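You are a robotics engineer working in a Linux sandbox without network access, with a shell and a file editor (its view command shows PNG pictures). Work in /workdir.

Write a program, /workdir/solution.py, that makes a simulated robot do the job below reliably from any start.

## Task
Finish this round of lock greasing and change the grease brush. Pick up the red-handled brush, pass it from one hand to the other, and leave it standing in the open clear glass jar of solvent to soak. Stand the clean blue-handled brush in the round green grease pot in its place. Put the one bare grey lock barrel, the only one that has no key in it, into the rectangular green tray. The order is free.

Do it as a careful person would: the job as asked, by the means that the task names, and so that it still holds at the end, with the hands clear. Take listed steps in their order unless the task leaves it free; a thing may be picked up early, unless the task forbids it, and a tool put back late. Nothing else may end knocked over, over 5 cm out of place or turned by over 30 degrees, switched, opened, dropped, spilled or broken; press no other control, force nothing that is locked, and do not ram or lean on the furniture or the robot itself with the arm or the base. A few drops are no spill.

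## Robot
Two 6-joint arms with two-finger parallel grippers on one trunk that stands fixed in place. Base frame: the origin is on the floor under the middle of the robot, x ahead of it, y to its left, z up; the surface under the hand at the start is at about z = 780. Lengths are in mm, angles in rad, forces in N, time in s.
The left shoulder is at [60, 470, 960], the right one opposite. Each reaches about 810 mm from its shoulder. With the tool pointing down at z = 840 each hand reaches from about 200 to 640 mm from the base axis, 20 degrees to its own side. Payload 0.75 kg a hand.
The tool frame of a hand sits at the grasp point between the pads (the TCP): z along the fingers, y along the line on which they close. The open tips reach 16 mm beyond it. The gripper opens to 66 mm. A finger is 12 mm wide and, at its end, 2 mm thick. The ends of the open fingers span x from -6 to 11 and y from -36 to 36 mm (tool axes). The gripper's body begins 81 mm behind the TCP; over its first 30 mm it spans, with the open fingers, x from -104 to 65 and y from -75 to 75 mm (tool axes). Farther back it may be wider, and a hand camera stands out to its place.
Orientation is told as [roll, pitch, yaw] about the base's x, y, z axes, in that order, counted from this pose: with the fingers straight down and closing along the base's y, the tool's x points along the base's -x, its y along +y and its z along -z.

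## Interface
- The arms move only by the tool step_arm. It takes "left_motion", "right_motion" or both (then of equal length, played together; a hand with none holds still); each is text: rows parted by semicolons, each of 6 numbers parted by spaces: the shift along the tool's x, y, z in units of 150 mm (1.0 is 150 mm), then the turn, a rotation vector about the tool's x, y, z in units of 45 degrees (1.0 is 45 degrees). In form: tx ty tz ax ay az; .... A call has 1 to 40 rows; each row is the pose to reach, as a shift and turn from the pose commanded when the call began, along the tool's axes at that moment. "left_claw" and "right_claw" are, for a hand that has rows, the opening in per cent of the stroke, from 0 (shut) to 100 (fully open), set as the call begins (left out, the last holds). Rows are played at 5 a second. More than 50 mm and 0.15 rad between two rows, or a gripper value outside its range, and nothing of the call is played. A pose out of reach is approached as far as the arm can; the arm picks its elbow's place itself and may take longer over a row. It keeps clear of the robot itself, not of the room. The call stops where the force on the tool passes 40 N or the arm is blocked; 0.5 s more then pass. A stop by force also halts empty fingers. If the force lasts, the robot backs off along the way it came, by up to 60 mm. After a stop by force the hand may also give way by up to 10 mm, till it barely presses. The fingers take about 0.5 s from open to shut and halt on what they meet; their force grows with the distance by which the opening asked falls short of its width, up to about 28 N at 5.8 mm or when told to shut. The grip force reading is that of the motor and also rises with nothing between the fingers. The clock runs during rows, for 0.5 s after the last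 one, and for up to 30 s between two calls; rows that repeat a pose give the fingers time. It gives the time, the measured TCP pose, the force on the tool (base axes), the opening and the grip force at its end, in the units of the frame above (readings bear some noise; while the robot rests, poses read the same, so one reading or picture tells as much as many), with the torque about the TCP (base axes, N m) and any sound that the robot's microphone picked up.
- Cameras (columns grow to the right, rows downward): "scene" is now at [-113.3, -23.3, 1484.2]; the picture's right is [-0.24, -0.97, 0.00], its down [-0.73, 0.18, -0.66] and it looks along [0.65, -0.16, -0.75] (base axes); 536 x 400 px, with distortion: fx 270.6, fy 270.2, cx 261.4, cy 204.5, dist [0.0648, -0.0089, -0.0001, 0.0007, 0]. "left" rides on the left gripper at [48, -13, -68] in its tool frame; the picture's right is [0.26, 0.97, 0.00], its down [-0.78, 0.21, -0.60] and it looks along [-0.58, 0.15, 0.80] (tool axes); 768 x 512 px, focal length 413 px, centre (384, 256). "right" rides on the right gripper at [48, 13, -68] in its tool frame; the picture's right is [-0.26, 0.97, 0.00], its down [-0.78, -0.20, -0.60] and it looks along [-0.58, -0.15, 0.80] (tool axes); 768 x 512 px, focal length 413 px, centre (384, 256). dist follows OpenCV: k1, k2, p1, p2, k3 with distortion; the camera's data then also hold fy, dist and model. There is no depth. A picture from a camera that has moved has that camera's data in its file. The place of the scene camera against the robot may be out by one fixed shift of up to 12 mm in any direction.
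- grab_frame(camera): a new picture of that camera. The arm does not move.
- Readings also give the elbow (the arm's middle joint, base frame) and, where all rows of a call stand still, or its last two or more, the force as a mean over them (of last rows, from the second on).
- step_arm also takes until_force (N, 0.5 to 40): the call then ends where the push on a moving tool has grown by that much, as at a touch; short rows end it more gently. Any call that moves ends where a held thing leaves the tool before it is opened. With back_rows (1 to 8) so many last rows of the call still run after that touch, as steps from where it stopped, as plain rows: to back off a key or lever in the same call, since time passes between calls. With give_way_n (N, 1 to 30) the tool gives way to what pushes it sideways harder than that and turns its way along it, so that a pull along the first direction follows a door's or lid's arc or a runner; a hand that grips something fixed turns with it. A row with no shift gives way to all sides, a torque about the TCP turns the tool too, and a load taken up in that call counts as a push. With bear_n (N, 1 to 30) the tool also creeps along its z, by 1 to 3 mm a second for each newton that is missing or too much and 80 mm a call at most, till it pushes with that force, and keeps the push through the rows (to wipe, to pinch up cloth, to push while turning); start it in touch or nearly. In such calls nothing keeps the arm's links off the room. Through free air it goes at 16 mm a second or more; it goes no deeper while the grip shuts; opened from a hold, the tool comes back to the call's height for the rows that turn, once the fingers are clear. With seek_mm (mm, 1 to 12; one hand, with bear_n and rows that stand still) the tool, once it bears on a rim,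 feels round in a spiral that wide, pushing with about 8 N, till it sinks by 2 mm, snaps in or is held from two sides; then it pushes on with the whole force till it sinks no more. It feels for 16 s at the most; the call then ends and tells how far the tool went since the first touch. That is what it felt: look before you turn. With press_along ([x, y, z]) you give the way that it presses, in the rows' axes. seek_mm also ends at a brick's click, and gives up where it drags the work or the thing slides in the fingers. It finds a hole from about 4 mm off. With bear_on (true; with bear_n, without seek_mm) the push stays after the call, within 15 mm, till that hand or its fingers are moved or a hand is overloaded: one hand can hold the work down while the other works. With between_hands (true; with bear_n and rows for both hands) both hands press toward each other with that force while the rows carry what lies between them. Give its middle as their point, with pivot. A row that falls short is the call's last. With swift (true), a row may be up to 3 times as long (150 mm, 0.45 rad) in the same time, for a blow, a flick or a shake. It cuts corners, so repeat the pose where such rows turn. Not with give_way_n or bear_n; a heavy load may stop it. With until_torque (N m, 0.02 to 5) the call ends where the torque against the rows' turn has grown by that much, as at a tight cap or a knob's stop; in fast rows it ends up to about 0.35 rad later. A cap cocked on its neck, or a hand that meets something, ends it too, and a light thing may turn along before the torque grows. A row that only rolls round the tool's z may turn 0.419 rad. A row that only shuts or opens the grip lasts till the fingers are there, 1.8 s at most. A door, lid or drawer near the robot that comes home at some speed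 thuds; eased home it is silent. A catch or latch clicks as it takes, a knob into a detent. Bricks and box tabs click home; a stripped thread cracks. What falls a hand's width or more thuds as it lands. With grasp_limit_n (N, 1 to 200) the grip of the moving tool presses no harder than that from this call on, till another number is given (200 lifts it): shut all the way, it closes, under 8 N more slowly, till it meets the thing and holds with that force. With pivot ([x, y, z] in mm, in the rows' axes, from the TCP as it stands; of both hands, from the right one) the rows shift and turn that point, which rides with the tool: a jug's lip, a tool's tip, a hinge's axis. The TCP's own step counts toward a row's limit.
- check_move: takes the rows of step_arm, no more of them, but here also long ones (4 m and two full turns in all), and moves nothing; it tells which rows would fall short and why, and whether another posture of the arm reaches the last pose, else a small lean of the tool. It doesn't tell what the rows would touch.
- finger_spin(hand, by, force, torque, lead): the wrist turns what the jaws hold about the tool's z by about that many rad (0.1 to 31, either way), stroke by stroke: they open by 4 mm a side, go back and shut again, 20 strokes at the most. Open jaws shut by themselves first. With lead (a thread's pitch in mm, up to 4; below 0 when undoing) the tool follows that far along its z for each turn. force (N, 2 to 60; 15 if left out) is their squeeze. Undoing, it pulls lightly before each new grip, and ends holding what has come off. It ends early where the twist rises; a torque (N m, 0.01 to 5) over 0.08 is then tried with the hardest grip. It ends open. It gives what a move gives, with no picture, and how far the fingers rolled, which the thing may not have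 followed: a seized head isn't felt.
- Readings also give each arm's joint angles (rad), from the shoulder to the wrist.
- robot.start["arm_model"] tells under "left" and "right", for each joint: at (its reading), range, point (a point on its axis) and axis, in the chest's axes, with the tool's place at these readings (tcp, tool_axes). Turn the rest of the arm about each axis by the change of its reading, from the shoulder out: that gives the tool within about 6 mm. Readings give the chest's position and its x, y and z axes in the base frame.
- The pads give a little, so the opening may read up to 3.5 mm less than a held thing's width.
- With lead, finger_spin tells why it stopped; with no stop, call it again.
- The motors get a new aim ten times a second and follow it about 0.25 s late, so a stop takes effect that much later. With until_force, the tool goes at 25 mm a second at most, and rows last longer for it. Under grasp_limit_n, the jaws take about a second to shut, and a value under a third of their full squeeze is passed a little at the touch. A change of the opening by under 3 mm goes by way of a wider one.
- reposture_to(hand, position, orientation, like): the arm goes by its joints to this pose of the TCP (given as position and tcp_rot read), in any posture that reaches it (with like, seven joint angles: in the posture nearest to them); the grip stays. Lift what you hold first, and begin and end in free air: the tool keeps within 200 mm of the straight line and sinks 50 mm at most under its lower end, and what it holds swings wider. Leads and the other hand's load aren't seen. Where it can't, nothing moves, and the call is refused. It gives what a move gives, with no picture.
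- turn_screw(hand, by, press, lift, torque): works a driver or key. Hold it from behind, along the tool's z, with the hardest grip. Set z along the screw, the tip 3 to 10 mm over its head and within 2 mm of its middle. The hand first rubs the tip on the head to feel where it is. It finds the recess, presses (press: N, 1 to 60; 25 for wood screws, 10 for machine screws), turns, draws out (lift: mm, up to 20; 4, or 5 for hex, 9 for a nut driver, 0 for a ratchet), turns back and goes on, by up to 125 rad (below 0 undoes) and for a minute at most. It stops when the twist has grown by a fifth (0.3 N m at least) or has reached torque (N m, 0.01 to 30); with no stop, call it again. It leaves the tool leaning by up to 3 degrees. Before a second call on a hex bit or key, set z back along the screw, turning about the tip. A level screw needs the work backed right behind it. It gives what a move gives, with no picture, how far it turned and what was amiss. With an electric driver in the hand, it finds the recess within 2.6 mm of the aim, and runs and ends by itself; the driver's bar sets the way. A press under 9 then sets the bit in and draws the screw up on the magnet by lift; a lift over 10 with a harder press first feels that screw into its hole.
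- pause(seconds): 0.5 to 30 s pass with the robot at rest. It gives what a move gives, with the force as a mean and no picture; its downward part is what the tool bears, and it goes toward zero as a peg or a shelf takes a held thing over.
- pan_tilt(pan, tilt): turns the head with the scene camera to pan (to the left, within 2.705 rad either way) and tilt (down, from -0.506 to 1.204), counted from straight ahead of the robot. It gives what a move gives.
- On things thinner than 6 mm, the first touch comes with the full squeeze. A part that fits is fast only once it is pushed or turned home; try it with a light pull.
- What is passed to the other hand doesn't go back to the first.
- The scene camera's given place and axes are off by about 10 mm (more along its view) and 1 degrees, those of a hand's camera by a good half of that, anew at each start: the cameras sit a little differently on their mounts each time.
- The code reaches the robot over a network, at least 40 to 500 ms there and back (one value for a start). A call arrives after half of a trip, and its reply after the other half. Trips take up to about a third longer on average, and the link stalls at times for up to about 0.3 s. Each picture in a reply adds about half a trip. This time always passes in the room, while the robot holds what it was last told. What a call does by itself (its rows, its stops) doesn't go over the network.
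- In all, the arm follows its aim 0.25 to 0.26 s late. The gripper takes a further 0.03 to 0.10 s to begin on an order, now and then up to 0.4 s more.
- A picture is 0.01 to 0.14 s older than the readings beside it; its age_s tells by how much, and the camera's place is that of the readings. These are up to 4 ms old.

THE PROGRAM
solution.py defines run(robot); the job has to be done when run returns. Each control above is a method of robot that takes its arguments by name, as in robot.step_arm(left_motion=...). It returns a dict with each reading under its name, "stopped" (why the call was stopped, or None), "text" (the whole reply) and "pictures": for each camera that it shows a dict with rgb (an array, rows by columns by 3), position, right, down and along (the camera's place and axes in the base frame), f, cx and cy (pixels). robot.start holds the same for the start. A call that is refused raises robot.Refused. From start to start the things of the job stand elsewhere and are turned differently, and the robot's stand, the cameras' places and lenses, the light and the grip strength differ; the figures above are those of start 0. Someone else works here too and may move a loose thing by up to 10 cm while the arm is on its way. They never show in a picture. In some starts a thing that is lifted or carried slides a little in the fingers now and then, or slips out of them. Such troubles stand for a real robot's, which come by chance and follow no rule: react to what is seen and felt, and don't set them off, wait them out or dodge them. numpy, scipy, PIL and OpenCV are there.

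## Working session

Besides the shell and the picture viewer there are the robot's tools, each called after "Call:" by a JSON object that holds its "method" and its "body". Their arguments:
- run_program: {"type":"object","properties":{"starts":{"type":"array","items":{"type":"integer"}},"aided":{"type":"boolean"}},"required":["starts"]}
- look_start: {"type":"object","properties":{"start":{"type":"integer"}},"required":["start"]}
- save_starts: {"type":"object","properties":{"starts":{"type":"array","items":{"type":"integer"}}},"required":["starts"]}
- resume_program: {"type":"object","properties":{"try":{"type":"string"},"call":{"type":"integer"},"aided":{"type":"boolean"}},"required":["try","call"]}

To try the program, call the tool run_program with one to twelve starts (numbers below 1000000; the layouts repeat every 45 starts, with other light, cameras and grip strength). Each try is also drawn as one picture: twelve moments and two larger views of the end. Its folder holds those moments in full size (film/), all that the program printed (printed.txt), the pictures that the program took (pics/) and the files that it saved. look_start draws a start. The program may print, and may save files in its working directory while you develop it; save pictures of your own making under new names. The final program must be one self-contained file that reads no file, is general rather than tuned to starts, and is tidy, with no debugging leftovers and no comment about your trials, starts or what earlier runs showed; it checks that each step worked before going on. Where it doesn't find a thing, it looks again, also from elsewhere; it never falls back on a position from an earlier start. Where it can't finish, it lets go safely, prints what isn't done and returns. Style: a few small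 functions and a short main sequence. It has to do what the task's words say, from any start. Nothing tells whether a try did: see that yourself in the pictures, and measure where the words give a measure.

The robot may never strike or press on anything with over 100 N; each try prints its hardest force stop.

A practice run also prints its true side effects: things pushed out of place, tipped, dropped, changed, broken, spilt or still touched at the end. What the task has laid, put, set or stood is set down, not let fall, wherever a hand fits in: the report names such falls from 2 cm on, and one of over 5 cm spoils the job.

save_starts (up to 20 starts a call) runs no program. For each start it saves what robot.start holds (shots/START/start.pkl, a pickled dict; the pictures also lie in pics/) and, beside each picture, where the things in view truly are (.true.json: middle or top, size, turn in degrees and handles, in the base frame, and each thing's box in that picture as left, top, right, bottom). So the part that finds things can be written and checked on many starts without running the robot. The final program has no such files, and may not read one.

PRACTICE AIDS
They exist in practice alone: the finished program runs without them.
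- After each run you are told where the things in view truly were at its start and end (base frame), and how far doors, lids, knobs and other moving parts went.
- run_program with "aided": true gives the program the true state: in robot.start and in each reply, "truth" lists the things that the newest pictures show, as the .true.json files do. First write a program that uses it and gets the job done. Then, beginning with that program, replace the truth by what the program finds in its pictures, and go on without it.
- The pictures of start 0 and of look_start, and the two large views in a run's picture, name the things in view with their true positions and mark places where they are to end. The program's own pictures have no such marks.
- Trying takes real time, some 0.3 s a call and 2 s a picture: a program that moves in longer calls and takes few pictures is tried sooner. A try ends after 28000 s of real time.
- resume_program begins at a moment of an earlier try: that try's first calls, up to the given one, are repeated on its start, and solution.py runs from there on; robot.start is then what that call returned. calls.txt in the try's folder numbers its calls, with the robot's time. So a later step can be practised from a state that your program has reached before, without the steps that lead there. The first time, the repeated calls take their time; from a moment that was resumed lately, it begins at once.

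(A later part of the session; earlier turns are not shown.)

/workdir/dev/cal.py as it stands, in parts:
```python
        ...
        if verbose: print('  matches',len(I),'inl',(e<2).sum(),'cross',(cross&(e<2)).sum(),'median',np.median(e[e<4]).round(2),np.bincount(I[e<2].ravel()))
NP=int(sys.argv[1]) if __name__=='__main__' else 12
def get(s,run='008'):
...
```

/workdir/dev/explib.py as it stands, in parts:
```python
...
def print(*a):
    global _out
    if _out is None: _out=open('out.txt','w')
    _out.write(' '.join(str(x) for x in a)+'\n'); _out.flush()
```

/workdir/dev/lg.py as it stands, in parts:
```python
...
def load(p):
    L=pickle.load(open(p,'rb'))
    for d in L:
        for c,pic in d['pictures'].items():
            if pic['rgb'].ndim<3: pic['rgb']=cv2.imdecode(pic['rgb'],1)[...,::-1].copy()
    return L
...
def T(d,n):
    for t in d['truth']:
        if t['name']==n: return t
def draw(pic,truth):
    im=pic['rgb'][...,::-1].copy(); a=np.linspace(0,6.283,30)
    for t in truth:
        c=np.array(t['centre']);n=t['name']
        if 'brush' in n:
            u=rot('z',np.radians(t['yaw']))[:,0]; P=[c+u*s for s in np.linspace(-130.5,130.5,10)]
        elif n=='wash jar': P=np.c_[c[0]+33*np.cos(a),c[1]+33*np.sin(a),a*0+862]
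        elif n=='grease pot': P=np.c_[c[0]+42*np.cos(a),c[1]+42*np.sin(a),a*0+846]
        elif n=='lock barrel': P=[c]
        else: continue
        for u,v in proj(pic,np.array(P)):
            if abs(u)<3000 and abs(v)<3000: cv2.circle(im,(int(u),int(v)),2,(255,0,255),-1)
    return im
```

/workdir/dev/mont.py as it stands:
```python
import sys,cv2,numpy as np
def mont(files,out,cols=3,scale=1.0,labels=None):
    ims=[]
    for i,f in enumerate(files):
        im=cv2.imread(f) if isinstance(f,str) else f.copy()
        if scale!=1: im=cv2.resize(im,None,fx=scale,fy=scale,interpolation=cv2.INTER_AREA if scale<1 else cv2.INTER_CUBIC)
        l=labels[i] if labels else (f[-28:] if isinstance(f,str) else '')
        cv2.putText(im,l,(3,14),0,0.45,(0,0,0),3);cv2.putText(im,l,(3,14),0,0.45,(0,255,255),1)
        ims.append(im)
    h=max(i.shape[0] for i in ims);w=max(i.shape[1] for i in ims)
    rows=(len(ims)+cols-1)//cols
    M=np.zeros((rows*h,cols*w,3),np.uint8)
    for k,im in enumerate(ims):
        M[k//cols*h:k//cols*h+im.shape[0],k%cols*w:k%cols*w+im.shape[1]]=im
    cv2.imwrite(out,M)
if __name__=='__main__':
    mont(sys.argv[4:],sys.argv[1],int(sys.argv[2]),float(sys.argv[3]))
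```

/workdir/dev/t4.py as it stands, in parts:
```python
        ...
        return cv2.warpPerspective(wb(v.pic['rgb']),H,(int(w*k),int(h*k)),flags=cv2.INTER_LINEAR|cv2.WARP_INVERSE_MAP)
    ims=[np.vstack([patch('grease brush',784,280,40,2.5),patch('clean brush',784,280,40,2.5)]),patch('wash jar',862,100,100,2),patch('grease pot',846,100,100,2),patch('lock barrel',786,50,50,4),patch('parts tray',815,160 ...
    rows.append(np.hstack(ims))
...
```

View /workdir/pics/m1.png

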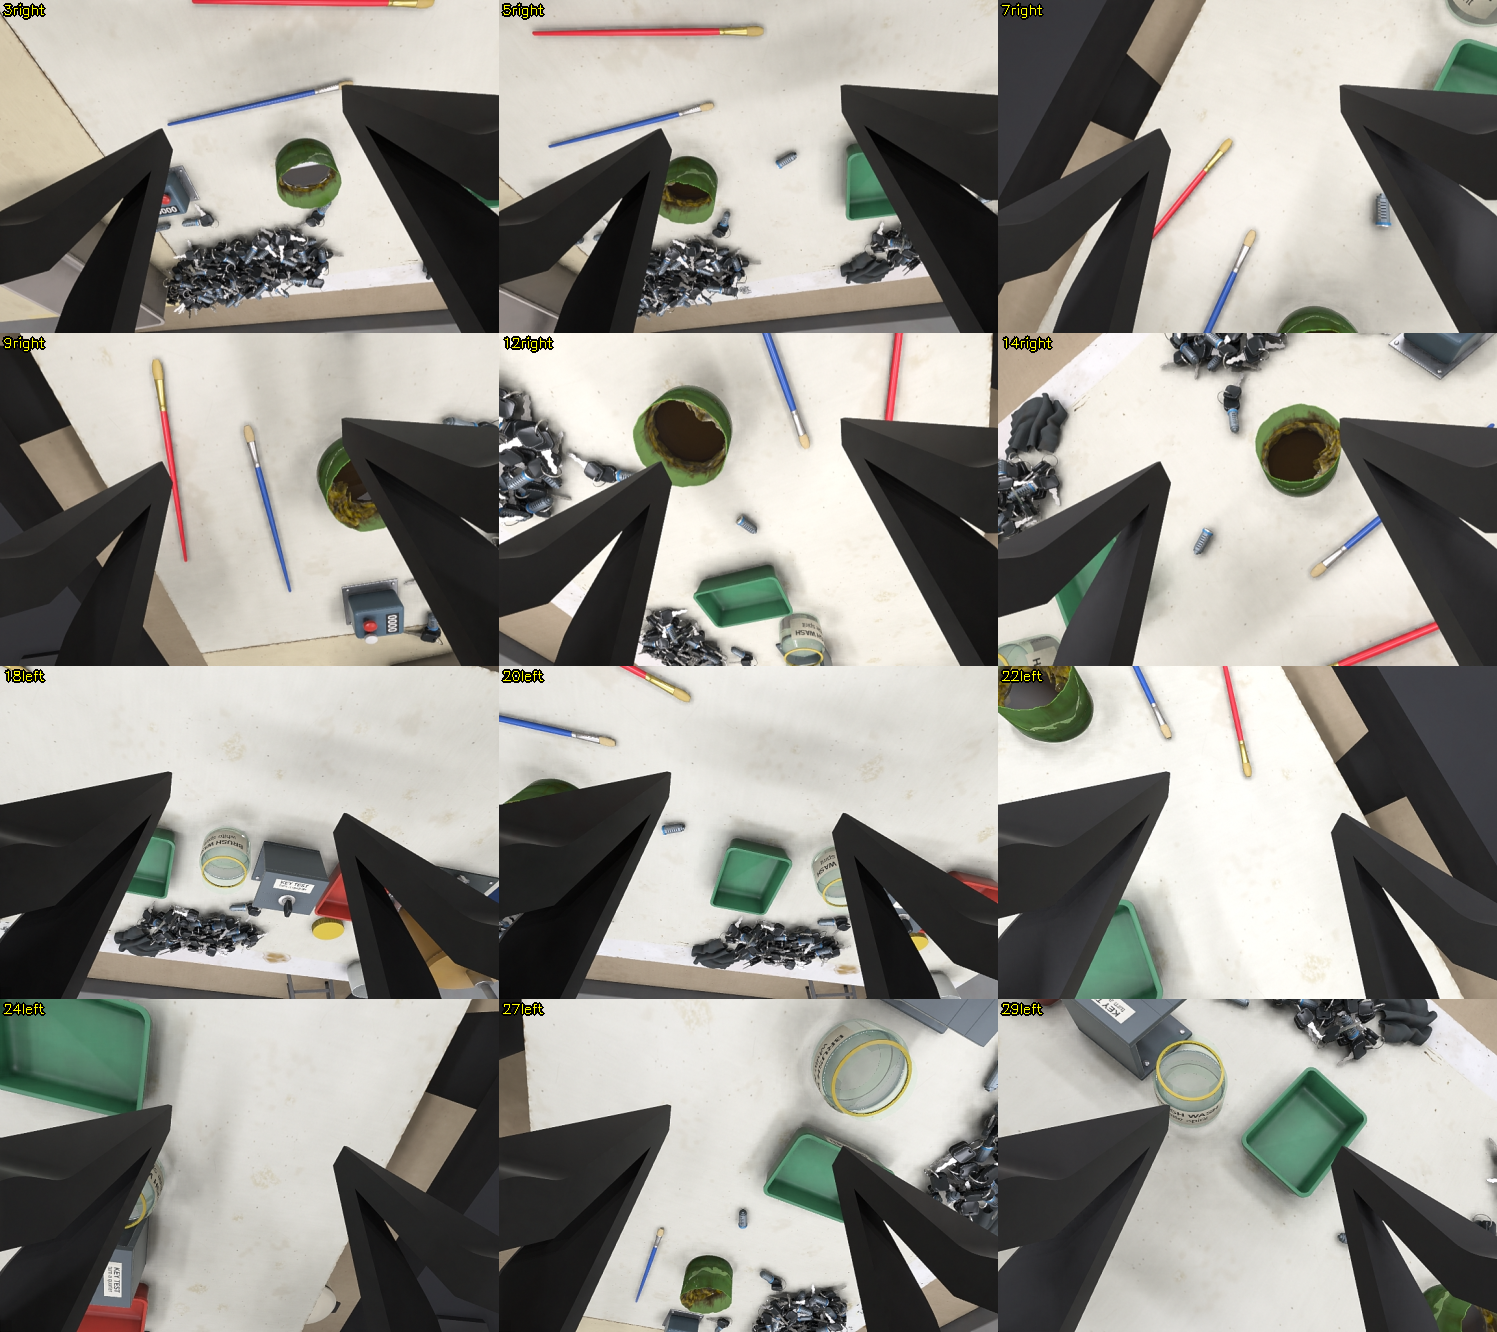

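```bash
mkdir -p /workdir/dev/src; cd /workdir/dev/src; cat > a_head.py <<'E'
"""Change the grease brush and put the bare lock barrel into the green tray.

Lengths are in mm and poses are 4 x 4 matrices in the base frame. The hand cameras
survey the bench, which also calibrates the soft arms. Each thing is looked at again
just before it is touched, and each result is checked in new pictures.
"""
import itertools

import cv2
import numpy as np
from numpy.linalg import inv, norm
from scipy.optimize import least_squares
from scipy.spatial.transform import Rotation

BENCH = 780.0
AHEAD, LEFT, UP = np.eye(3)

# The things. A brush's pose lies at its bristle tip, with x pointing out of the bristles.
BRUSH_LENGTH, HANDLE_LENGTH = 261, 213
BRUSHES = ("red brush", "blue brush")
HEIGHT = {"jar": 82, "pot": 66, "tray": 35, "barrel": 13}
RADIUS = {"jar": 40, "pot": 43}
MOUTH = {"jar": 29, "pot": 38}
TRAY_HALF = np.array([70, 50])

# The arms.
UPPER_ARM, ELBOW_BEND, FOREARM, HAND = 305.85, 0.196, 300.0, 199.7
WRIST_REACH = 588
JOINT_LOW = np.array([-1.0, -1.7, 0.1, -2.9, 0.3, -2.95])
JOINT_HIGH = np.array([2.0, 1.2, 2.9, 2.9, 2.12, 2.95])
# Likely errors: joint offsets, shoulder shift, camera shift and camera turn.
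ERROR_SIZE = np.r_[np.radians([1, 0.5, 0.7, 3, 1.5, 2]), [2.5] * 3, [3] * 3, np.radians([0.4] * 3)]


class Trouble(Exception):
    """A step did not work out."""


# ---------------------------------------------------------------- geometry

def shift(offset):
    pose = np.eye(4)
    pose[:3, 3] = offset
    return pose


def turn(axis, angle):
    """The pose that turns by `angle` rad about the axis "x", "y" or "z"."""
    i, j = {"x": (1, 2), "y": (2, 0), "z": (0, 1)}[axis]
    pose = np.eye(4)
    pose[i, i] = pose[j, j] = np.cos(angle)
    pose[j, i] = np.sin(angle)
    pose[i, j] = -pose[j, i]
    return pose


def pose_of(position, rotation):
    pose = shift(position)
    pose[:3, :3] = rotation.as_matrix()
    return pose


def unit(vector):
    return vector / norm(vector)


def frame(position, x, z):
    """The pose with this x axis whose z axis comes nearest to `z`."""
    pose, y = shift(position), unit(np.cross(z, x))
    pose[:3, :3] = np.c_[unit(x), y, np.cross(unit(x), y)]
    return pose


def apply(pose, points):
    return np.asarray(points) @ pose[:3, :3].T + pose[:3, 3]


def rotvec(pose):
    return Rotation.from_matrix(pose[:3, :3]).as_rotvec()


def distance(a, b):
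    return norm(a[:3, 3] - b[:3, 3])


def camera_pose(picture):
    axes = np.c_[picture["right"], picture["down"], picture["along"]]
    return pose_of(picture["position"], Rotation.from_matrix(axes))


DOWN = turn("y", np.pi)


class Kinematics:
    """One arm's geometry, as its motors read it and as it truly is."""

    def __init__(self, name, start):
        self.name, self.side = name, 1 if name == "right" else -1
        self.shoulder = np.array([60.0, -470.0 * self.side, 960.0])
        self.mount = inv(self.pose_in(start)) @ camera_pose(start["pictures"][name])
        self.error = np.zeros(len(ERROR_SIZE))

    def pose_in(self, reply):
        rotation = Rotation.from_euler("xyz", reply[self.name + "_tcp_rot"])
        return pose_of(reply[self.name + "_position"], rotation) @ DOWN

    def elbow(self, q):
        upper = shift(self.shoulder) @ turn("z", self.side * q[0]) @ turn("y", q[1] + ELBOW_BEND)
        return upper @ shift(UPPER_ARM * UP) @ turn("y", q[2] - ELBOW_BEND)

    def read_pose(self, q):
        wrist = turn("z", self.side * q[3]) @ turn("y", q[4]) @ turn("z", self.side * q[5])
        return self.elbow(q) @ shift(FOREARM * UP) @ wrist @ shift(HAND * UP)

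    def read_joints(self, pose):
        x, y, z = wrist = apply(pose, -HAND * UP) - self.shoulder
        span = min(norm(wrist), UPPER_ARM + FOREARM - 0.01)
        heading, slope = np.arctan2(y, x), np.arctan2(np.hypot(x, y), z)
        upper = slope - np.arccos((UPPER_ARM**2 + span**2 - FOREARM**2) / (2 * UPPER_ARM * span))
        fore = slope + np.arccos((FOREARM**2 + span**2 - UPPER_ARM**2) / (2 * FOREARM * span))
        m = turn("y", -fore) @ turn("z", -heading) @ pose
        return np.array([self.side * heading, upper - ELBOW_BEND, fore - upper + ELBOW_BEND,
                         self.side * np.arctan2(m[1, 2], m[0, 2]), np.arccos(np.clip(m[2, 2], -1, 1)),
                         self.side * np.arctan2(m[2, 1], -m[2, 0])])

    def true_pose(self, q):
        return shift(self.error[6:9]) @ self.read_pose(q + self.error[:6])

    def true_camera(self, q):
        twist = pose_of([0, 0, 0], Rotation.from_rotvec(self.error[12:]))
        return self.true_pose(q) @ shift(self.error[9:12]) @ self.mount @ twist

    def solve(self, pose):
        """The joint readings that truly put the tool at `pose`, or None if out of reach."""
        q = self.read_joints(shift(-self.error[6:9]) @ pose) - self.error[:6]
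        span = abs(UPPER_ARM + FOREARM * np.exp(1j * (q[2] - ELBOW_BEND)))
        return q if span < WRIST_REACH and np.all((JOINT_LOW < q) & (q < JOINT_HIGH)) else None


E
cat > b_vision.py <<'E'
# ---------------------------------------------------------------- seeing

MAP_CORNER, MAP_SIZE = np.array([200, -600]), np.array([640, 1200])


def opened(mask, size):
    disc = cv2.getStructuringElement(cv2.MORPH_ELLIPSE, (size, size))
    return cv2.morphologyEx(mask.astype(np.uint8), cv2.MORPH_OPEN, disc)


def grown(mask, size):
    return cv2.dilate(mask.astype(np.uint8), np.ones((size, size))) > 0


def silhouettes(mask):
    """Fill the convex hull of each large patch in the mask."""
    mask, filled = opened(mask, 3), np.zeros(mask.shape, np.uint8)
    _, labels, stats, _ = cv2.connectedComponentsWithStats(grown(mask, 11).astype(np.uint8))
    for label in 1 + np.flatnonzero(stats[1:, cv2.CC_STAT_AREA] > 700):
        cv2.fillConvexPoly(filled, cv2.convexHull(cv2.findNonZero(mask * (labels == label))), 1)
    return filled > 0


def colour_masks(rgb):
    """Sort the pixels by colour, with the bench as white. The black robot hides what is behind it."""
    image = cv2.GaussianBlur(rgb.astype(np.float32), (0, 0), 0.8)
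    level = image.sum(axis=2)
    low, high = np.percentile(level[level > 0.7 * np.percentile(level, 98)], [30, 80])
    image /= np.median(image[(low <= level) & (level <= high)], axis=0)
    hue, sat, val = cv2.split(cv2.cvtColor(image, cv2.COLOR_RGB2HSV))

    def tint(middle, spread, least_sat, least_val):
        return (abs((hue - middle + 180) % 360 - 180) < spread) & (sat > least_sat) & (val > least_val)

    seen = ~grown(opened((val < 0.33) & (sat * val < 0.045), 5), 7)
    bench = (sat < 0.25) & (val > 0.6) & ~tint(215, 50, 0.07, 0)
    masks = {"red brush": tint(354, 14, 0.4, 0.35), "blue brush": tint(225, 14, 0.4, 0.3),
             "bristles": tint(40, 14, 0.22, 0.55), "jar": tint(52, 14, 0.27, 0.55),
             "pot": silhouettes(tint(90, 22, 0.25, 0.15)), "tray": silhouettes(tint(150, 18, 0.27, 0.2)),
             "barrel": ~bench & (sat < 0.45) & ~tint(70, 100, 0.15, 0),
             "bench": bench, "clutter": ~bench, "seen": seen}
    return {name: mask & seen for name, mask in masks.items()}


class Shot:
    """A hand camera's picture and the place from which it was taken."""

    def __init__(self, arm, picture):
        self.arm, self.rgb, self.masks = arm, picture["rgb"], colour_masks(picture["rgb"])
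        self.lens = np.array([[picture["f"], 0, picture["cx"]], [0, picture["f"], picture["cy"]], [0, 0, 1]])
        self.joints = arm.read_joints(camera_pose(picture) @ inv(arm.mount))
        self.camera = arm.true_camera(self.joints)

    def plan_view(self, image, z, step=1):
        """The image as a map of the level plane at height z, with `step` mm a pixel."""
        plane = np.array([[step, 0, MAP_CORNER[0]], [0, step, MAP_CORNER[1]], [0, 0, z], [0, 0, 1]])
        warp = self.lens @ inv(self.camera)[:3] @ plane
        columns, rows = MAP_SIZE // step
        in_front = warp[2, 0] * np.arange(columns) + warp[2, 1] * np.arange(rows)[:, None] + warp[2, 2] > 0
        flags = cv2.INTER_LINEAR | cv2.WARP_INVERSE_MAP
        return cv2.warpPerspective(image.astype(np.float32), warp, (columns, rows), flags=flags) * in_front

    def sample(self, name, points):
        """Whether each point shows in the mask of this name."""
        pixels = apply(inv(self.camera), points) @ self.lens.T
        u, v = np.rint(pixels[:, :2] / np.maximum(pixels[:, 2:], 1)).astype(int).T
        rows, columns = self.masks[name].shape
        inside = (pixels[:, 2] > 1) & (0 <= u) & (u < columns) & (0 <= v) & (v < rows)
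        return inside & self.masks[name][v * inside, u * inside]


def specks(shot):
    """The small stains on the bench: their places, and a pattern of each one's surroundings."""
    def blur(image, sigma):
        return cv2.GaussianBlur(image, (0, 0), sigma)

    grey = np.log(shot.rgb.astype(np.float32) @ np.float32([0.2, 0.3, 0.5]) + 8)
    smooth, box = blur(grey, 1), np.ones((13, 13))
    ground = cv2.morphologyEx(smooth, cv2.MORPH_CLOSE, np.ones((9, 9)))
    top = cv2.dilate(ground, box)
    plain = (top - cv2.erode(smooth, box) < 0.3) & (top - cv2.erode(ground, box) < 0.07)
    plain = shot.plan_view(plain & (smooth > np.percentile(smooth, 90) - 0.45), BENCH)
    flat = shot.plan_view(grey, BENCH) * plain
    wide, fine = (blur(flat, sigma) / (blur(plain, sigma) + 1e-6) for sigma in (3.5, 1))
    dark = (wide - fine) * (plain > 0.99)
    peaks = (dark == cv2.dilate(dark, np.ones((9, 9)))) & (dark > 0.005) & ~grown(plain < 0.99, 5)
    spots = np.argwhere(peaks)[np.argsort(-dark[peaks])[:200], ::-1]
    soft = np.pad(np.tanh(blur(dark, 1.5) / 0.004), 24)
    patterns = np.reshape([soft[y:y + 49:2, x:x + 49:2] for x, y in spots], (-1, 25, 25))
    patterns[:, 10:15, 10:15] = 0
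    patterns = patterns.reshape(-1, 625)
    places = np.c_[spots + MAP_CORNER, np.full(len(spots), BENCH)]
    return places, patterns / (norm(patterns, axis=1, keepdims=True) + 1e-9)


def shared_specks(shots):
    """For each speck that two shots show: the two shots' numbers and their rays to it."""
    found = [specks(shot) for shot in shots]
    for i, j in itertools.combinations([k for k in range(len(shots)) if len(found[k][0])], 2):
        likeness = found[i][1] @ found[j][1].T * (norm(found[i][0][:, None] - found[j][0], axis=2) < 90)
        for a in np.argsort(-likeness.max(axis=1))[:25]:
            b = likeness[a].argmax()
            if likeness[a, b] > 0.42 and likeness[:, b].argmax() == a:
                yield (i, j), [apply(inv(shots[k].camera), found[k][0][n]) for k, n in ((i, a), (j, b))]


def calibrate(arms, shots):
    """Fit the arms' errors so that all shots agree on the bench's specks; tell how many do."""
    matches = list(shared_specks(shots))
    if not matches:
        return 0
    pairs, rays = map(np.array, zip(*matches))

    def gaps(errors):
        for arm, error in zip(arms, errors.reshape(2, -1)):
            arm.error = error * ERROR_SIZE
        for shot in shots:
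            shot.camera = shot.arm.true_camera(shot.joints)
        cameras = np.array([shot.camera for shot in shots])[pairs]
        along = np.einsum("nkij,nkj->nki", cameras[..., :3, :3], rays)
        hits = cameras[..., :2, 3] + along[..., :2] * (BENCH - cameras[..., 2:3, 3]) / along[..., 2:]
        return hits[:, 0] - hits[:, 1]

    errors = np.concatenate([arm.error / ERROR_SIZE for arm in arms])
    for tolerance in (10, 10, 10, 2, 2, 2):
        weights = 0.4 / np.hypot(tolerance, norm(gaps(errors), axis=1, keepdims=True))
        errors = least_squares(lambda e: np.r_[(gaps(e) * weights).ravel(), e], errors, max_nfev=2).x
    return np.sum(norm(gaps(errors), axis=1) < 2)


def share(shots, name, z, step):
    """A map of the plane at height z: the share of the views of each spot that show this mask."""
    hits, views = (sum(shot.plan_view(shot.masks[key], z, step) for shot in shots) for key in (name, "seen"))
    return hits / np.maximum(views, 0.5), views


def template(name, x, y):
    """How a thing looks from above: (mask, height, area, weight), for the areas in its own axes."""
    radius = np.hypot(x, y)
    if name == "jar":
        return [("jar", HEIGHT[name], abs(radius - 30.5) < 1.6, 1),
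                ("jar", HEIGHT[name], abs(abs(radius - 30.5) - 9) < 2, -1.5)]
    if name == "pot":
        return [("pot", 0, radius < 40, 0.5), ("pot", HEIGHT[name], radius < RADIUS[name], 0.5)]
    if name == "tray":
        margin = np.minimum(TRAY_HALF[0] - abs(x), TRAY_HALF[1] - abs(y))
        return [("tray", 0, margin > 5, 0.5), ("tray", HEIGHT[name], margin > 0, 0.5)]
    gap = np.maximum(abs(x) - 16.5, abs(y) - 6.5)
    return [("barrel", 6, gap < 0, 0.5), ("bench", 6, (3 < gap) & (gap < 9), 0.2),
            ("bench", 6, (abs(abs(x) - 30) < 10) & (abs(y) < 8), 0.3)]


def find_shape(shots, name):
    """The best match for the jar, pot, tray or barrel on the bench: (score up to 1, pose)."""
    step = 2 if name == "tray" else 1
    y, x = np.mgrid[-45:46, -45:46] * step
    maps = [share(shots, mask, BENCH + height, step) for mask, height, _, _ in template(name, x, y)]
    against = 0 if name == "jar" else 1
    maps = [part - against * (1 - part) * (views > 0.5) for part, views in maps]
    matches = []
    for yaw in [0] if name in RADIUS else np.radians(np.arange(0, 180, 6)):
        layers = template(name, x * np.cos(yaw) + y * np.sin(yaw), y * np.cos(yaw) - x * np.sin(yaw))
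        scores = sum(cv2.filter2D(votes, -1, weight * area / area.sum(), borderType=cv2.BORDER_CONSTANT)
                     for votes, (_, _, area, weight) in zip(maps, layers))
        _, score, _, spot = cv2.minMaxLoc(scores)
        matches.append((score, shift([*(MAP_CORNER + step * np.array(spot)), BENCH]) @ turn("z", yaw)))
    return max(matches, key=lambda match: match[0])


def streaks(shot, name):
    """The longest thin streaks of a colour, each as a pose at the camera: x aims at it, y is square to it."""
    mask = shot.masks[name] & ~grown(opened(shot.masks[name], 31), 5)
    for _ in range(2):
        lines = cv2.HoughLines(mask.astype(np.uint8), 2, np.pi / 360, 80)
        if lines is None:
            return
        (offset, angle), pixels = lines[0, 0], np.argwhere(mask)[:, ::-1]
        pixels = pixels[abs(pixels @ [np.cos(angle), np.sin(angle)] - offset) < 16]
        mask[pixels[:, 1], pixels[:, 0]] = False
        du, dv, u, v = cv2.fitLine(pixels.astype(np.float32), cv2.DIST_HUBER, 6, 0.01, 0.001).ravel()
        to_ray = shot.camera[:3, :3] @ inv(shot.lens)
        yield frame(shot.camera[:3, 3], to_ray @ [u, v, 1], to_ray @ [du, dv, 0])


def brush_on_line(shots, name, line):
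    """Slide a brush along the x axis of `line` to where it fits the shots: (score up to 1, pose)."""
    along = np.arange(-330, 331)
    points = apply(line, np.outer(along, AHEAD))
    handle, bristles, views = (sum(shot.sample(key, points) for shot in shots) for key in (name, "bristles", "seen"))
    from_butt = np.arange(-20, BRUSH_LENGTH)
    on_handle = (0 <= from_butt) & (from_butt < HANDLE_LENGTH)
    views_each = np.maximum(views, 1)
    scores = (np.correlate((2 * handle - views) / views_each, on_handle * (1.4 - 0.8 * from_butt / HANDLE_LENGTH))
              - np.correlate(handle / views_each, 2.0 * ~on_handle)
              + np.correlate(bristles / views_each, 2.0 * (from_butt > BRUSH_LENGTH - 22)))
    return scores.max() / BRUSH_LENGTH, line @ shift(AHEAD * along[scores.argmax() + len(from_butt) - 1])


def find_brush(shots, name, plane=None, pointing=None):
    """The best match for a brush: (score up to 1, pose).

    Its line is where the planes through two streaks meet, or one of them and the x-z
    plane of `plane` (the bench, if left out). `pointing` is roughly its bristles' way.
    """
    plane = frame((BENCH + 4) * UP, AHEAD, LEFT) if plane is None else plane
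    sheets = [sheet for shot in shots for sheet in streaks(shot, name)]
    matches = [(0, None)]
    for sheet, other in itertools.combinations(sheets + [plane], 2):
        (eye, ray), normal = sheet[:3, [3, 0]].T, other[:3, 1]
        axis = np.cross(sheet[:3, 1], normal)
        depth = (other[:3, 3] - eye) @ normal / (ray @ normal) if abs(ray @ normal) > 0.2 else 0
        for way in (axis, -axis):
            if 60 < depth < 900 and (pointing is None or way @ pointing > 0):
                matches.append(brush_on_line(shots, name, frame(eye + depth * ray, way, ray)))
    return max(matches, key=lambda match: match[0])


E
cd ..; cat > v1.py <<'E'
import sys,time,pickle
from lg import load,T,mont
exec(open('src/a_head.py').read()+open('src/b_vision.py').read())
np.set_printoptions(precision=1,suppress=True,linewidth=200)
TN={'red brush':'grease brush','blue brush':'clean brush','jar':'wash jar','pot':'grease pot','tray':'parts tray','barrel':'lock barrel'}
def truth(L,i,n):
    for d in L[i::-1]+L[i:]:
        t=T(d,TN[n])
        if t: return t
def err(t,n,P):
    c=np.array(t['centre']);y=np.radians(t['yaw']);u=np.array([np.cos(y),np.sin(y),0])
    if P is None: return None
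    a=np.degrees(np.arctan2(P[1,0],P[0,0]))-t['yaw']
    if n in BRUSHES: return np.r_[apply(P,[-130.5,0,0])-c,(a+180)%360-180]
    return np.r_[P[:2,3]-c[:2],0 if n in RADIUS else (a+90)%180-90]
def get(run):
    L=load(f'../runs/{run}/log.pkl')
    arms={h:Kinematics(h,L[0]) for h in ('right','left')}
    shots=[Shot(arms[c],p) for d in L[:30 if run[:3]=='010' else 999] for c,p in d['pictures'].items() if c!='scene']
    n=calibrate(list(arms.values()),shots)
    return L,arms,shots,n
if __name__=='__main__':
  for run in sys.argv[1:]:
    t0=time.time();L,arms,shots,n=get(run);print(run,len(shots),n,round(time.time()-t0,1))
    for name in TN:
        t0=time.time();f=find_brush if name in BRUSHES else find_shape
        s,P=f(shots,name);t=truth(L,len(L)-1,name)
        print('  ',name,round(s,2),err(t,name,P),round(time.time()-t0,1),'moved' if norm(np.subtract(t['centre'],truth(L,0,name)['centre']))>3 else '',end=' | ')
        for sh in shots:
            s,P=f([sh],name)
            if s>0.3: print('%.2f:%.0f'%(s,norm(err(t,name,P)[:2])),end=' ')
        print()
E
python3 v1.py 010_start1 008_start0 008_start36 008_start39 008_start48
```

```text
010_start1 14 1986 2.0
   red brush 0.96 [ 1.8 -0.6  0.   0.4] 0.3  | 0.95:2 0.49:50 0.96:3 0.97:2 0.45:48 0.95:2 0.39:95 0.47:49 0.52:50 
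   blue brush 0.91 [ 1.8 -1.2  0.  -0.4] 0.3  | 0.70:2 0.82:2 0.93:3 0.34:51 0.93:3 0.38:49 0.38:52 0.87:2 
   jar 0.14 [-12.  -3.   0.] 0.3  | 0.76:17 0.66:32 0.84:12 0.40:18 0.84:5 0.87:9 
   pot 0.86 [ 4. -1.  0.] 0.3  | 0.79:6 0.97:5 0.89:5 0.96:3 0.99:3 0.39:4 0.92:7 
   tray 0.93 [ 4. -2.  3.] 0.5  | 0.93:8 0.43:10 0.91:6 0.47:6 0.91:10 0.31:20 0.85:4 0.57:10 0.97:6 
   barrel 0.88 [ 2. -1. -4.] 2.6  | 0.84:402 0.76:362 0.83:364 0.94:3 0.72:4 0.66:458 0.92:3 0.88:1 0.72:357 0.88:3 0.38:82 0.74:435 0.84:6 0.77:426 
008_start0 22 3603 3.1
   red brush 0.97 [-2.4 -0.3  0.   0. ] 1.2  | 0.65:2 0.96:2 0.63:3 0.66:2 0.75:2 0.81:2 0.61:3 0.46:2 0.48:2 0.97:3 0.66:647 0.71:3 0.51:531 0.95:3 0.48:607 0.77:2 0.45:3 0.40:85 
   blue brush 0.93 [-1.1 -0.5 -1.4  0.2] 0.4  | 0.92:2 0.37:858 0.85:2 0.81:4 0.93:2 0.54:50 0.68:2 0.92:2 
   jar 0.08 [-16.  -2.   0.] 0.4  | 0.86:17 0.77:27 0.71:21 0.45:18 0.82:17 0.49:10 0.89:15 0.91:9 0.92:2 0.40:18 
   pot 0.8 [-1.  2.  0.] 0.4  | 0.81:2 0.83:3 0.49:3 0.82:3 0.64:3 0.65:3 0.46:5 0.64:4 0.96:2 
   tray 0.91 [-3.  3.  1.] 0.5  | 0.92:5 0.93:4 0.91:9 0.37:8 0.92:7 0.90:3 0.34:22 0.94:3 0.83:8 0.95:5 0.87:3 0.42:34 
   barrel 0.85 [-2.  2.  2.] 2.7  | 0.93:3 0.73:359 0.82:400 0.93:4 0.66:119 0.56:354 0.62:361 0.82:359 0.92:5 0.87:5 0.73:446 0.84:4 0.72:429 0.73:363 0.34:195 0.65:609 0.69:338 0.82:160 0.73:360 0.80:1 0.85:2 0.66:290 
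008_start36 22 3524 3.0
   red brush 0.97 [-7.  -0.9  0.  -0.7] 1.1  | 0.89:5 0.67:5 0.96:5 0.77:6 0.73:5 0.74:7 0.94:5 0.56:47 0.89:6 0.67:632 0.40:46 0.78:5 0.66:6 0.31:7 0.95:6 0.60:6 0.50:34 
   blue brush 0.93 [-5.3 -1.9  0.  -0.6] 0.8  | 0.48:48 0.31:48 0.82:5 0.40:6 0.73:9 0.37:47 0.94:6 0.89:6 0.95:6 0.90:5 0.66:887 0.53:45 0.88:6 0.37:6 0.89:5 
   jar 0.18 [385. 437.   0.] 0.4  | 0.69:13 0.78:29 0.32:20 0.52:10 0.80:12 0.88:9 0.74:2 0.53:7 0.52:4 0.60:5 0.33:8 
   pot 0.92 [-3. -3.  0.] 0.4  | 0.71:6 0.97:4 0.75:4 0.98:4 0.83:4 0.94:5 0.67:10 0.96:6 
   tray 0.87 [-2. -2.  2.] 0.5  | 0.81:0 0.88:4 0.81:4 0.42:4 0.78:6 0.74:12 0.67:4 0.89:3 0.90:10 0.53:6 
   barrel 0.84 [-5. -2.  2.] 2.7  | 0.82:364 0.85:359 0.80:401 0.93:7 0.70:355 0.68:5 0.67:167 0.89:9 0.93:7 0.84:7 0.82:358 0.83:3 0.71:427 0.79:354 0.40:333 0.69:333 0.69:342 0.84:161 0.75:352 0.83:6 0.86:6 0.61:336 
008_start39 22 3378 3.1
   red brush 0.97 [-1.7  4.4  0.5  0.8] 1.1  | 0.74:6 0.59:3 0.98:6 0.97:5 0.43:4 0.97:5 0.98:5 0.79:40 0.63:66 0.55:5 0.52:692 0.96:4 0.37:579 0.69:6 0.54:652 0.97:2 0.56:2 
   blue brush 0.93 [-1.9  6.4  1.2  0.5] 0.9  | 0.94:7 0.45:6 0.76:7 0.52:6 0.91:1 0.59:6 0.61:55 0.82:54 0.86:6 0.70:5 0.66:933 0.78:7 0.38:51 0.89:5 0.35:6 0.91:6 
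   jar 0.16 [-20.   2.   0.] 0.4  | 0.80:23 0.59:23 0.54:11 0.51:22 0.86:20 0.34:14 0.90:24 0.92:16 0.49:11 
   pot 0.81 [1. 4. 0.] 0.4  | 0.98:5 0.94:6 1.00:5 0.91:4 0.97:2 
   tray 0.93 [-1.  6. -1.] 0.5  | 0.76:6 0.93:10 0.41:10 0.84:14 0.47:5 0.95:7 0.93:9 0.79:11 0.66:9 0.95:4 0.55:5 0.79:5 0.82:4 
   barrel 0.81 [-1.  6.  8.] 2.6  | 0.94:7 0.81:371 0.87:6 0.93:7 0.48:120 0.56:345 0.81:7 0.88:246 0.93:6 0.61:700 0.73:452 0.87:9 0.71:617 0.77:239 0.30:217 0.63:611 0.69:345 0.88:266 0.74:363 0.57:7 0.82:2 0.73:255 
008_start48 22 3960 3.1
   red brush 0.97 [-2.3 -2.7  0.  -0.6] 0.5  | 0.79:3 0.87:3 0.97:3 0.64:709 0.33:541 0.98:4 0.38:3 0.98:3 0.37:4 
   blue brush 0.92 [-1.8 -5.3 -1.9 -0.2] 0.7  | 0.80:54 0.50:55 0.70:4 0.93:5 0.93:6 0.75:6 0.77:3 0.59:54 0.60:5 0.93:4 0.65:1063 0.56:56 0.66:60 0.89:3 0.94:6 
   jar 0.08 [-2.  4.  0.] 0.4  | 0.89:16 0.54:32 0.63:24 0.42:9 0.67:15 0.68:13 0.62:2 0.86:4 0.61:6 0.53:8 0.34:9 
   pot 0.86 [-3. -8.  0.] 0.3  | 0.88:7 0.91:7 0.92:10 0.98:7 0.66:6 0.50:106 0.98:12 
   tray 0.92 [ 0. -6.  0.] 0.5  | 0.87:6 0.92:7 0.82:3 0.89:4 0.75:13 0.91:9 0.94:6 0.37:4 0.89:8 0.89:6 0.40:25 
   barrel 0.89 [-2. -6.  2.] 2.4  | 0.98:6 0.78:357 0.88:6 0.97:7 0.66:114 0.75:456 0.68:7 0.91:8 0.95:6 0.79:6 0.84:359 0.88:5 0.70:330 0.76:359 0.38:198 0.37:337 0.69:333 0.83:167 0.73:353 0.88:6 0.87:9 0.58:338 
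```

```bash
cd /workdir/dev; cat > v2.py <<'E'
from v1 import *
import v1
ims=[]
for run in sys.argv[1:]:
    L,arms,shots,n=get(run);t=truth(L,0,'jar');c=np.array(t['centre'][:2])
    best=[]
    y,x=np.mgrid[-45:46,-45:46];r=np.hypot(x,y)
    for z in range(838,868,2):
        m,_=share(shots,'jar',z,1)
        for R in np.arange(28,37,1):
            k=(abs(r-R)<1.1)*1.;k/=k.sum();k2=(abs(abs(r-R)-9)<2)*1.;k-=1.5*k2/k2.sum()
            _,s,_,p=cv2.minMaxLoc(cv2.filter2D(m,-1,k));best.append((round(s,2),z,R,tuple(MAP_CORNER+p-c)))
    print(run,[(s,z,int(R),np.array(p)) for s,z,R,p in sorted(best)[::-1][:3]])
    for i in (3,len(shots)-2):
        sh=shots[i];im=np.zeros_like(sh.rgb)
        for k,col in (('clutter',(90,90,90)),('bench',(255,255,255)),('barrel',(0,200,255)),('pot',(100,160,0)),('tray',(0,160,100)),('bristles',(200,130,60)),('jar',(255,255,0)),('red brush',(255,0,0)),('blue brush',(0,0,255))): im[sh.masks[k]]=col
        ims+=[sh.rgb[...,::-1],im[...,::-1]]
mont(ims,'../pics/m1.png',4,0.62)
E
python3 v2.py 010_start1 008_start36 008_start39 008_start48
```

```text
010_start1 [(0.9, 846, 32, array([ 4., -1.])), (0.87, 848, 32, array([ 2., -2.])), (0.8, 846, 33, array([ 4., -1.]))]
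008_start36 [(0.91, 848, 32, array([-3., -1.])), (0.86, 848, 33, array([-3., -1.])), (0.79, 850, 32, array([-3., -2.]))]
008_start39 [(0.87, 848, 32, array([-4.,  7.])), (0.83, 846, 32, array([-3.,  7.])), (0.8, 846, 33, array([-3.,  7.]))]
008_start48 [(0.88, 848, 32, array([ 1., -4.])), (0.8, 848, 33, array([ 0., -5.])), (0.77, 846, 32, array([ 1., -4.]))]
```

View /workdir/pics/m1.png

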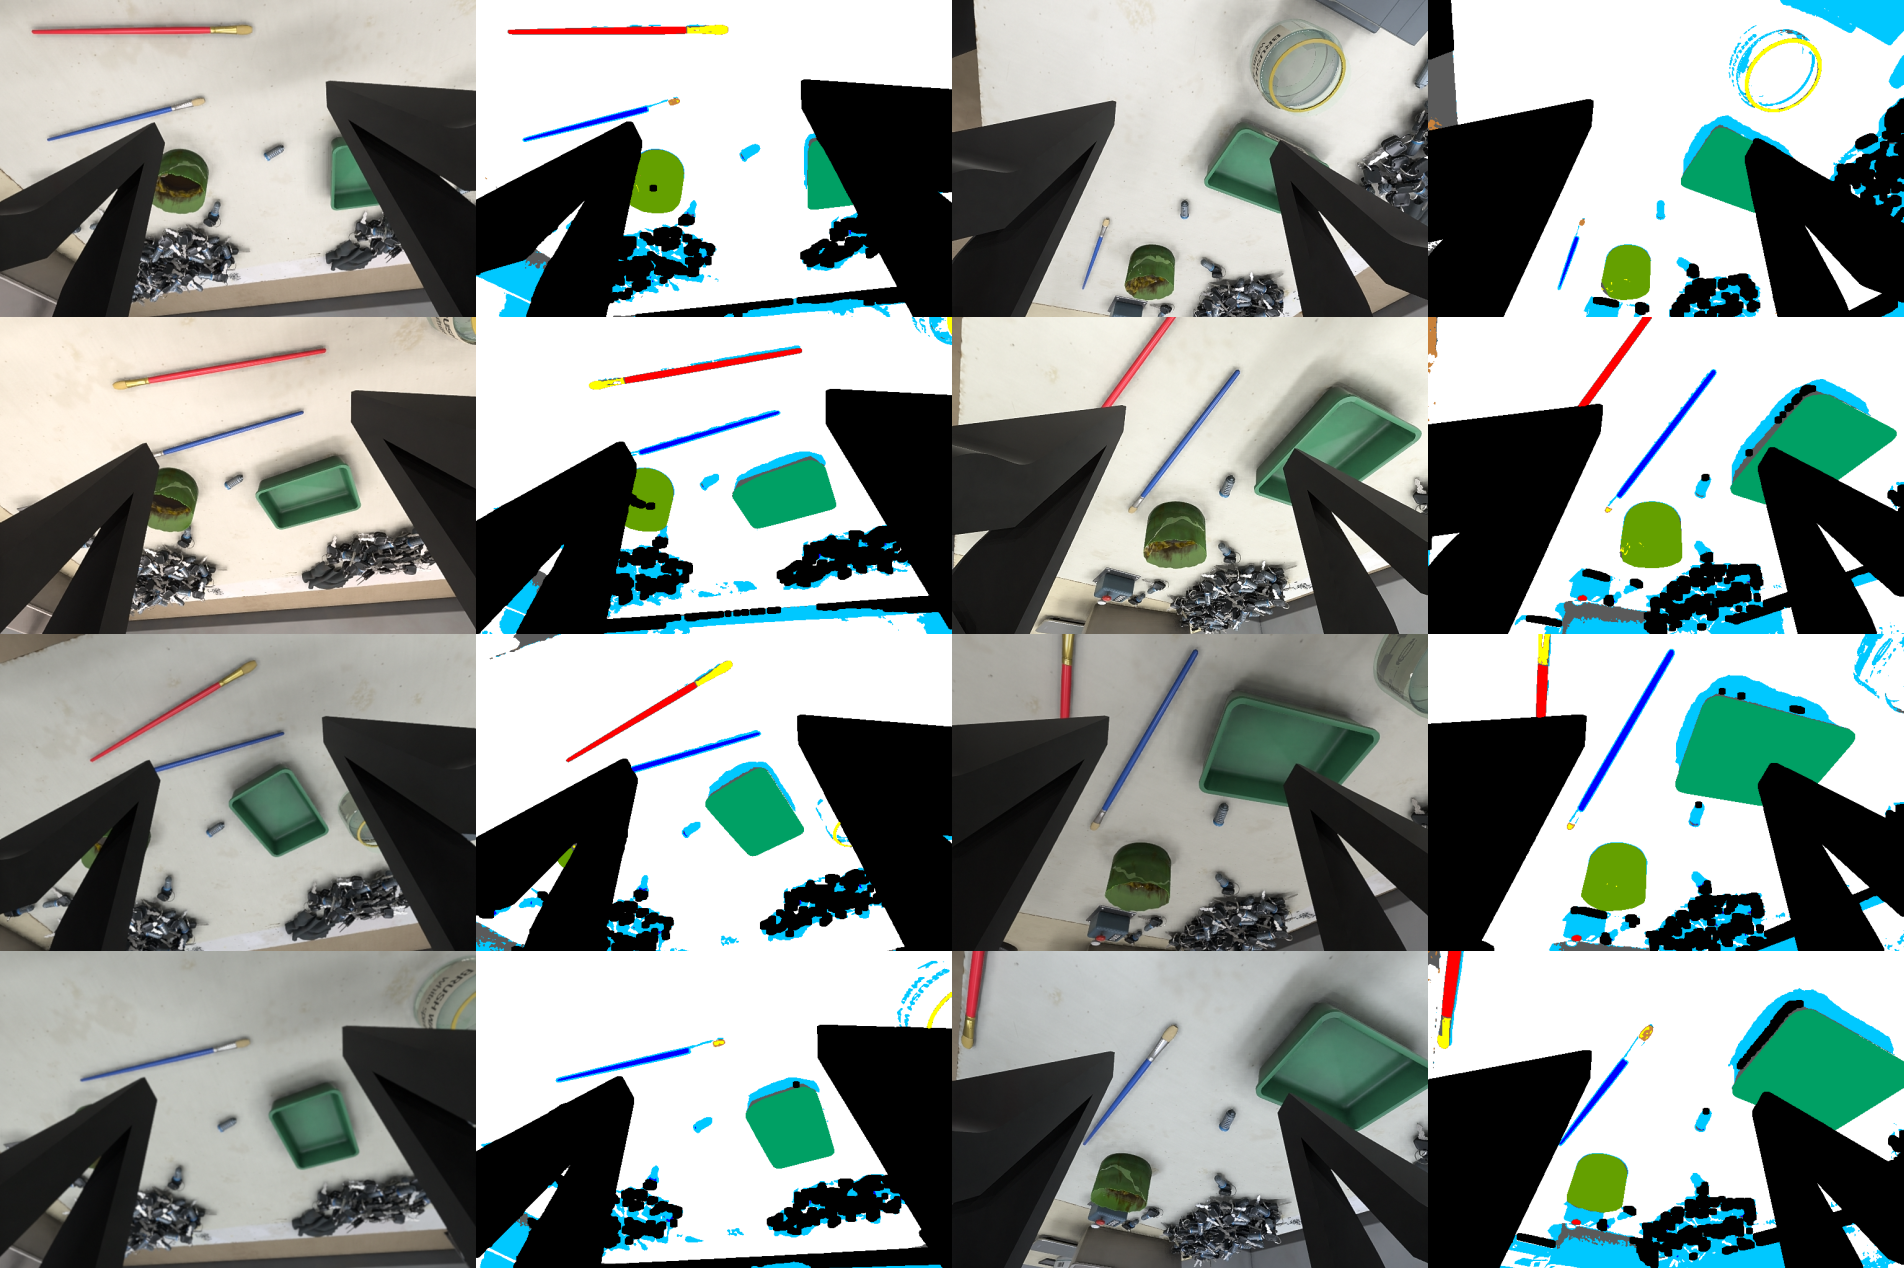

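```bash
cd /workdir/dev; python3 - <<'E'
import re
s=open('src/b_vision.py').read()
s=s.replace('''def silhouettes(mask):
    """Fill the convex hull of each large patch in the mask."""
    mask, filled = opened(mask, 3), np.zeros(mask.shape, np.uint8)
    _, labels, stats, _ = cv2.connectedComponentsWithStats(grown(mask, 11).astype(np.uint8))
    for label in 1 + np.flatnonzero(stats[1:, cv2.CC_STAT_AREA] > 700):
        cv2.fillConvexPoly(filled, cv2.convexHull(cv2.findNonZero(mask * (labels == label))), 1)
    return filled > 0
''','''def patches(mask, least_area):
    _, labels, stats, _ = cv2.connectedComponentsWithStats(mask.astype(np.uint8))
    return [labels == label for label in 1 + np.flatnonzero(stats[1:, cv2.CC_STAT_AREA] > least_area)]


def silhouettes(mask):
    """Fill the convex hull of each large patch in the mask."""
    mask, filled = opened(mask, 3), np.zeros(mask.shape, np.uint8)
    for patch in patches(grown(mask, 11), 700):
        cv2.fillConvexPoly(filled, cv2.convexHull(cv2.findNonZero(mask * patch)), 1)
    return filled > 0
''')
a=s.index('    seen = ~grown');b=s.index('    return {name: mask & seen')
s=s[:a]+'''    black = (val < 0.33) & (sat * val < 0.045)
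    seen = np.ones(val.shape, bool)
    for patch in patches(opened(black, 5), 6000):
        seen &= ~grown(patch, 7)
    steel = tint(212, 35, 0.07, 0.2) & (sat < 0.6)
    steel = ~grown(~grown(opened(steel, 3), 5), 5)
    bench = (sat < 0.25) & (val > 0.5) & ~steel
    masks = {"red brush": tint(354, 14, 0.4, 0.35), "blue brush": tint(225, 14, 0.4, 0.3),
             "bristles": tint(40, 14, 0.18, 0.55), "jar": tint(52, 14, 0.27, 0.55),
             "pot": silhouettes(tint(90, 22, 0.25, 0.1)), "tray": silhouettes(tint(150, 18, 0.27, 0.1)),
             "barrel": steel, "no metal": ~steel & ~(black & (val < 0.25)),
             "bench": bench, "seen": seen}
'''+s[b:]
a=s.index('    if name == "jar":\n        return [(');b=s.index('    if name == "pot"')
s=s[:a]+'''    if name == "jar":
        return [("jar", 67, abs(radius - 32) < 1.2, 1), ("jar", 67, abs(abs(radius - 32) - 9) < 2, -1.5)]
'''+s[b:]
a=s.index('    return [("barrel", 6');b=s.index('def find_shape')
s=s[:a]+'''    return [("barrel", 6, gap < 0, 0.4), ("no metal", 6, (3 < gap) & (gap < 9), 0.2),
            ("no metal", 6, (abs(abs(x) - 32) < 12) & (abs(y) < 8), 0.4)]


'''+s[b:]
open('src/b_vision.py','w').write(s)
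E
cat > v3.py <<'E'
from v1 import *
ims=[]
for run in sys.argv[1:]:
    L,arms,shots,n=get(run)
    v=sum(s.plan_view(s.masks['seen'],786) for s in shots)
    rgb=np.dstack([sum(s.plan_view(s.rgb[...,k]*s.masks['seen'],786) for s in shots)/np.maximum(v,.5) for k in (2,1,0)])
    a,_=share(shots,'barrel',786,1);b,_=share(shots,'no metal',786,1)
    ims+=[rgb.clip(0,255).astype('u1'),(np.dstack([a,b*.5,a*0+(v<.5)])*255).astype('u1')]
    print(run,n)
    for name in ('jar','pot','tray','barrel'):
        s,P=find_shape(shots,name);t=truth(L,len(L)-1,name)
        print('  ',name,round(s,2),err(t,name,P),end=' | ')
        for sh in shots[:12]:
            s,P=find_shape([sh],name)
            if s>0.3: print('%.2f:%.0f'%(s,norm(err(t,name,P)[:2])),end=' ')
        print()
mont(ims,'../pics/m1.png',4,0.7)
E
python3 v3.py 010_start1 008_start36 008_start39 008_start48
```

```text
010_start1 1986
   jar 0.9 [ 3. -2.  0.] | 0.86:4 0.72:3 0.92:3 0.44:4 
   pot 0.85 [ 4. -1.  0.] | 0.96:6 0.97:5 0.90:5 0.96:3 0.99:3 0.46:5 
   tray 0.93 [ 4. -2.  3.] | 0.93:8 0.43:10 0.91:6 0.47:6 0.91:10 0.31:20 0.85:4 
   barrel 0.92 [ 4. -2.  2.] | 0.86:370 0.75:362 0.85:369 0.98:4 0.70:3 0.79:455 0.90:3 0.93:2 0.81:389 0.87:5 0.48:83 0.74:506 
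008_start36 3524
   jar 0.83 [-3. -1.  0.] | 0.73:2 0.82:4 0.39:3 
   pot 0.92 [-3. -3.  0.] | 0.71:6 0.97:4 0.77:4 1.00:4 0.83:4 0.99:5 
   tray 0.87 [-2. -2.  2.] | 0.81:0 0.88:4 0.81:4 0.42:4 0.78:6 0.72:12 
   barrel 0.89 [-4. -3.  2.] | 0.86:401 0.75:395 0.89:94 0.98:5 0.48:292 0.71:356 0.66:357 0.94:4 0.92:5 0.79:5 0.79:524 0.98:4 
008_start39 3378
   jar 0.87 [-3.  7.  0.] | 0.87:8 0.32:9 0.66:8 0.58:8 0.65:9 
   pot 0.81 [1. 4. 0.] | 0.98:5 0.96:6 1.00:5 0.92:4 
   tray 0.93 [-1.  6. -1.] | 0.76:11 0.93:10 0.41:10 0.84:16 0.46:6 0.95:7 0.93:9 0.78:11 
   barrel 0.92 [0. 6. 2.] | 0.98:7 0.77:369 0.87:145 0.98:6 0.55:152 0.63:348 0.80:7 0.78:422 0.98:6 0.63:727 0.79:524 0.98:7 
008_start48 3960
   jar 0.85 [ 1. -4.  0.] | 0.96:4 0.31:5 0.57:3 0.33:3 0.97:3 
   pot 0.86 [-3. -8.  0.] | 0.88:7 0.91:7 0.97:9 0.98:7 0.72:7 
   tray 0.91 [ 0. -6.  0.] | 0.87:6 0.92:7 0.82:4 0.89:4 0.73:13 
   barrel 0.92 [-1. -6.  2.] | 0.98:6 0.77:357 0.86:5 0.98:7 0.47:308 0.79:359 0.95:234 0.91:4 0.98:6 0.74:5 0.79:517 0.98:6 
```

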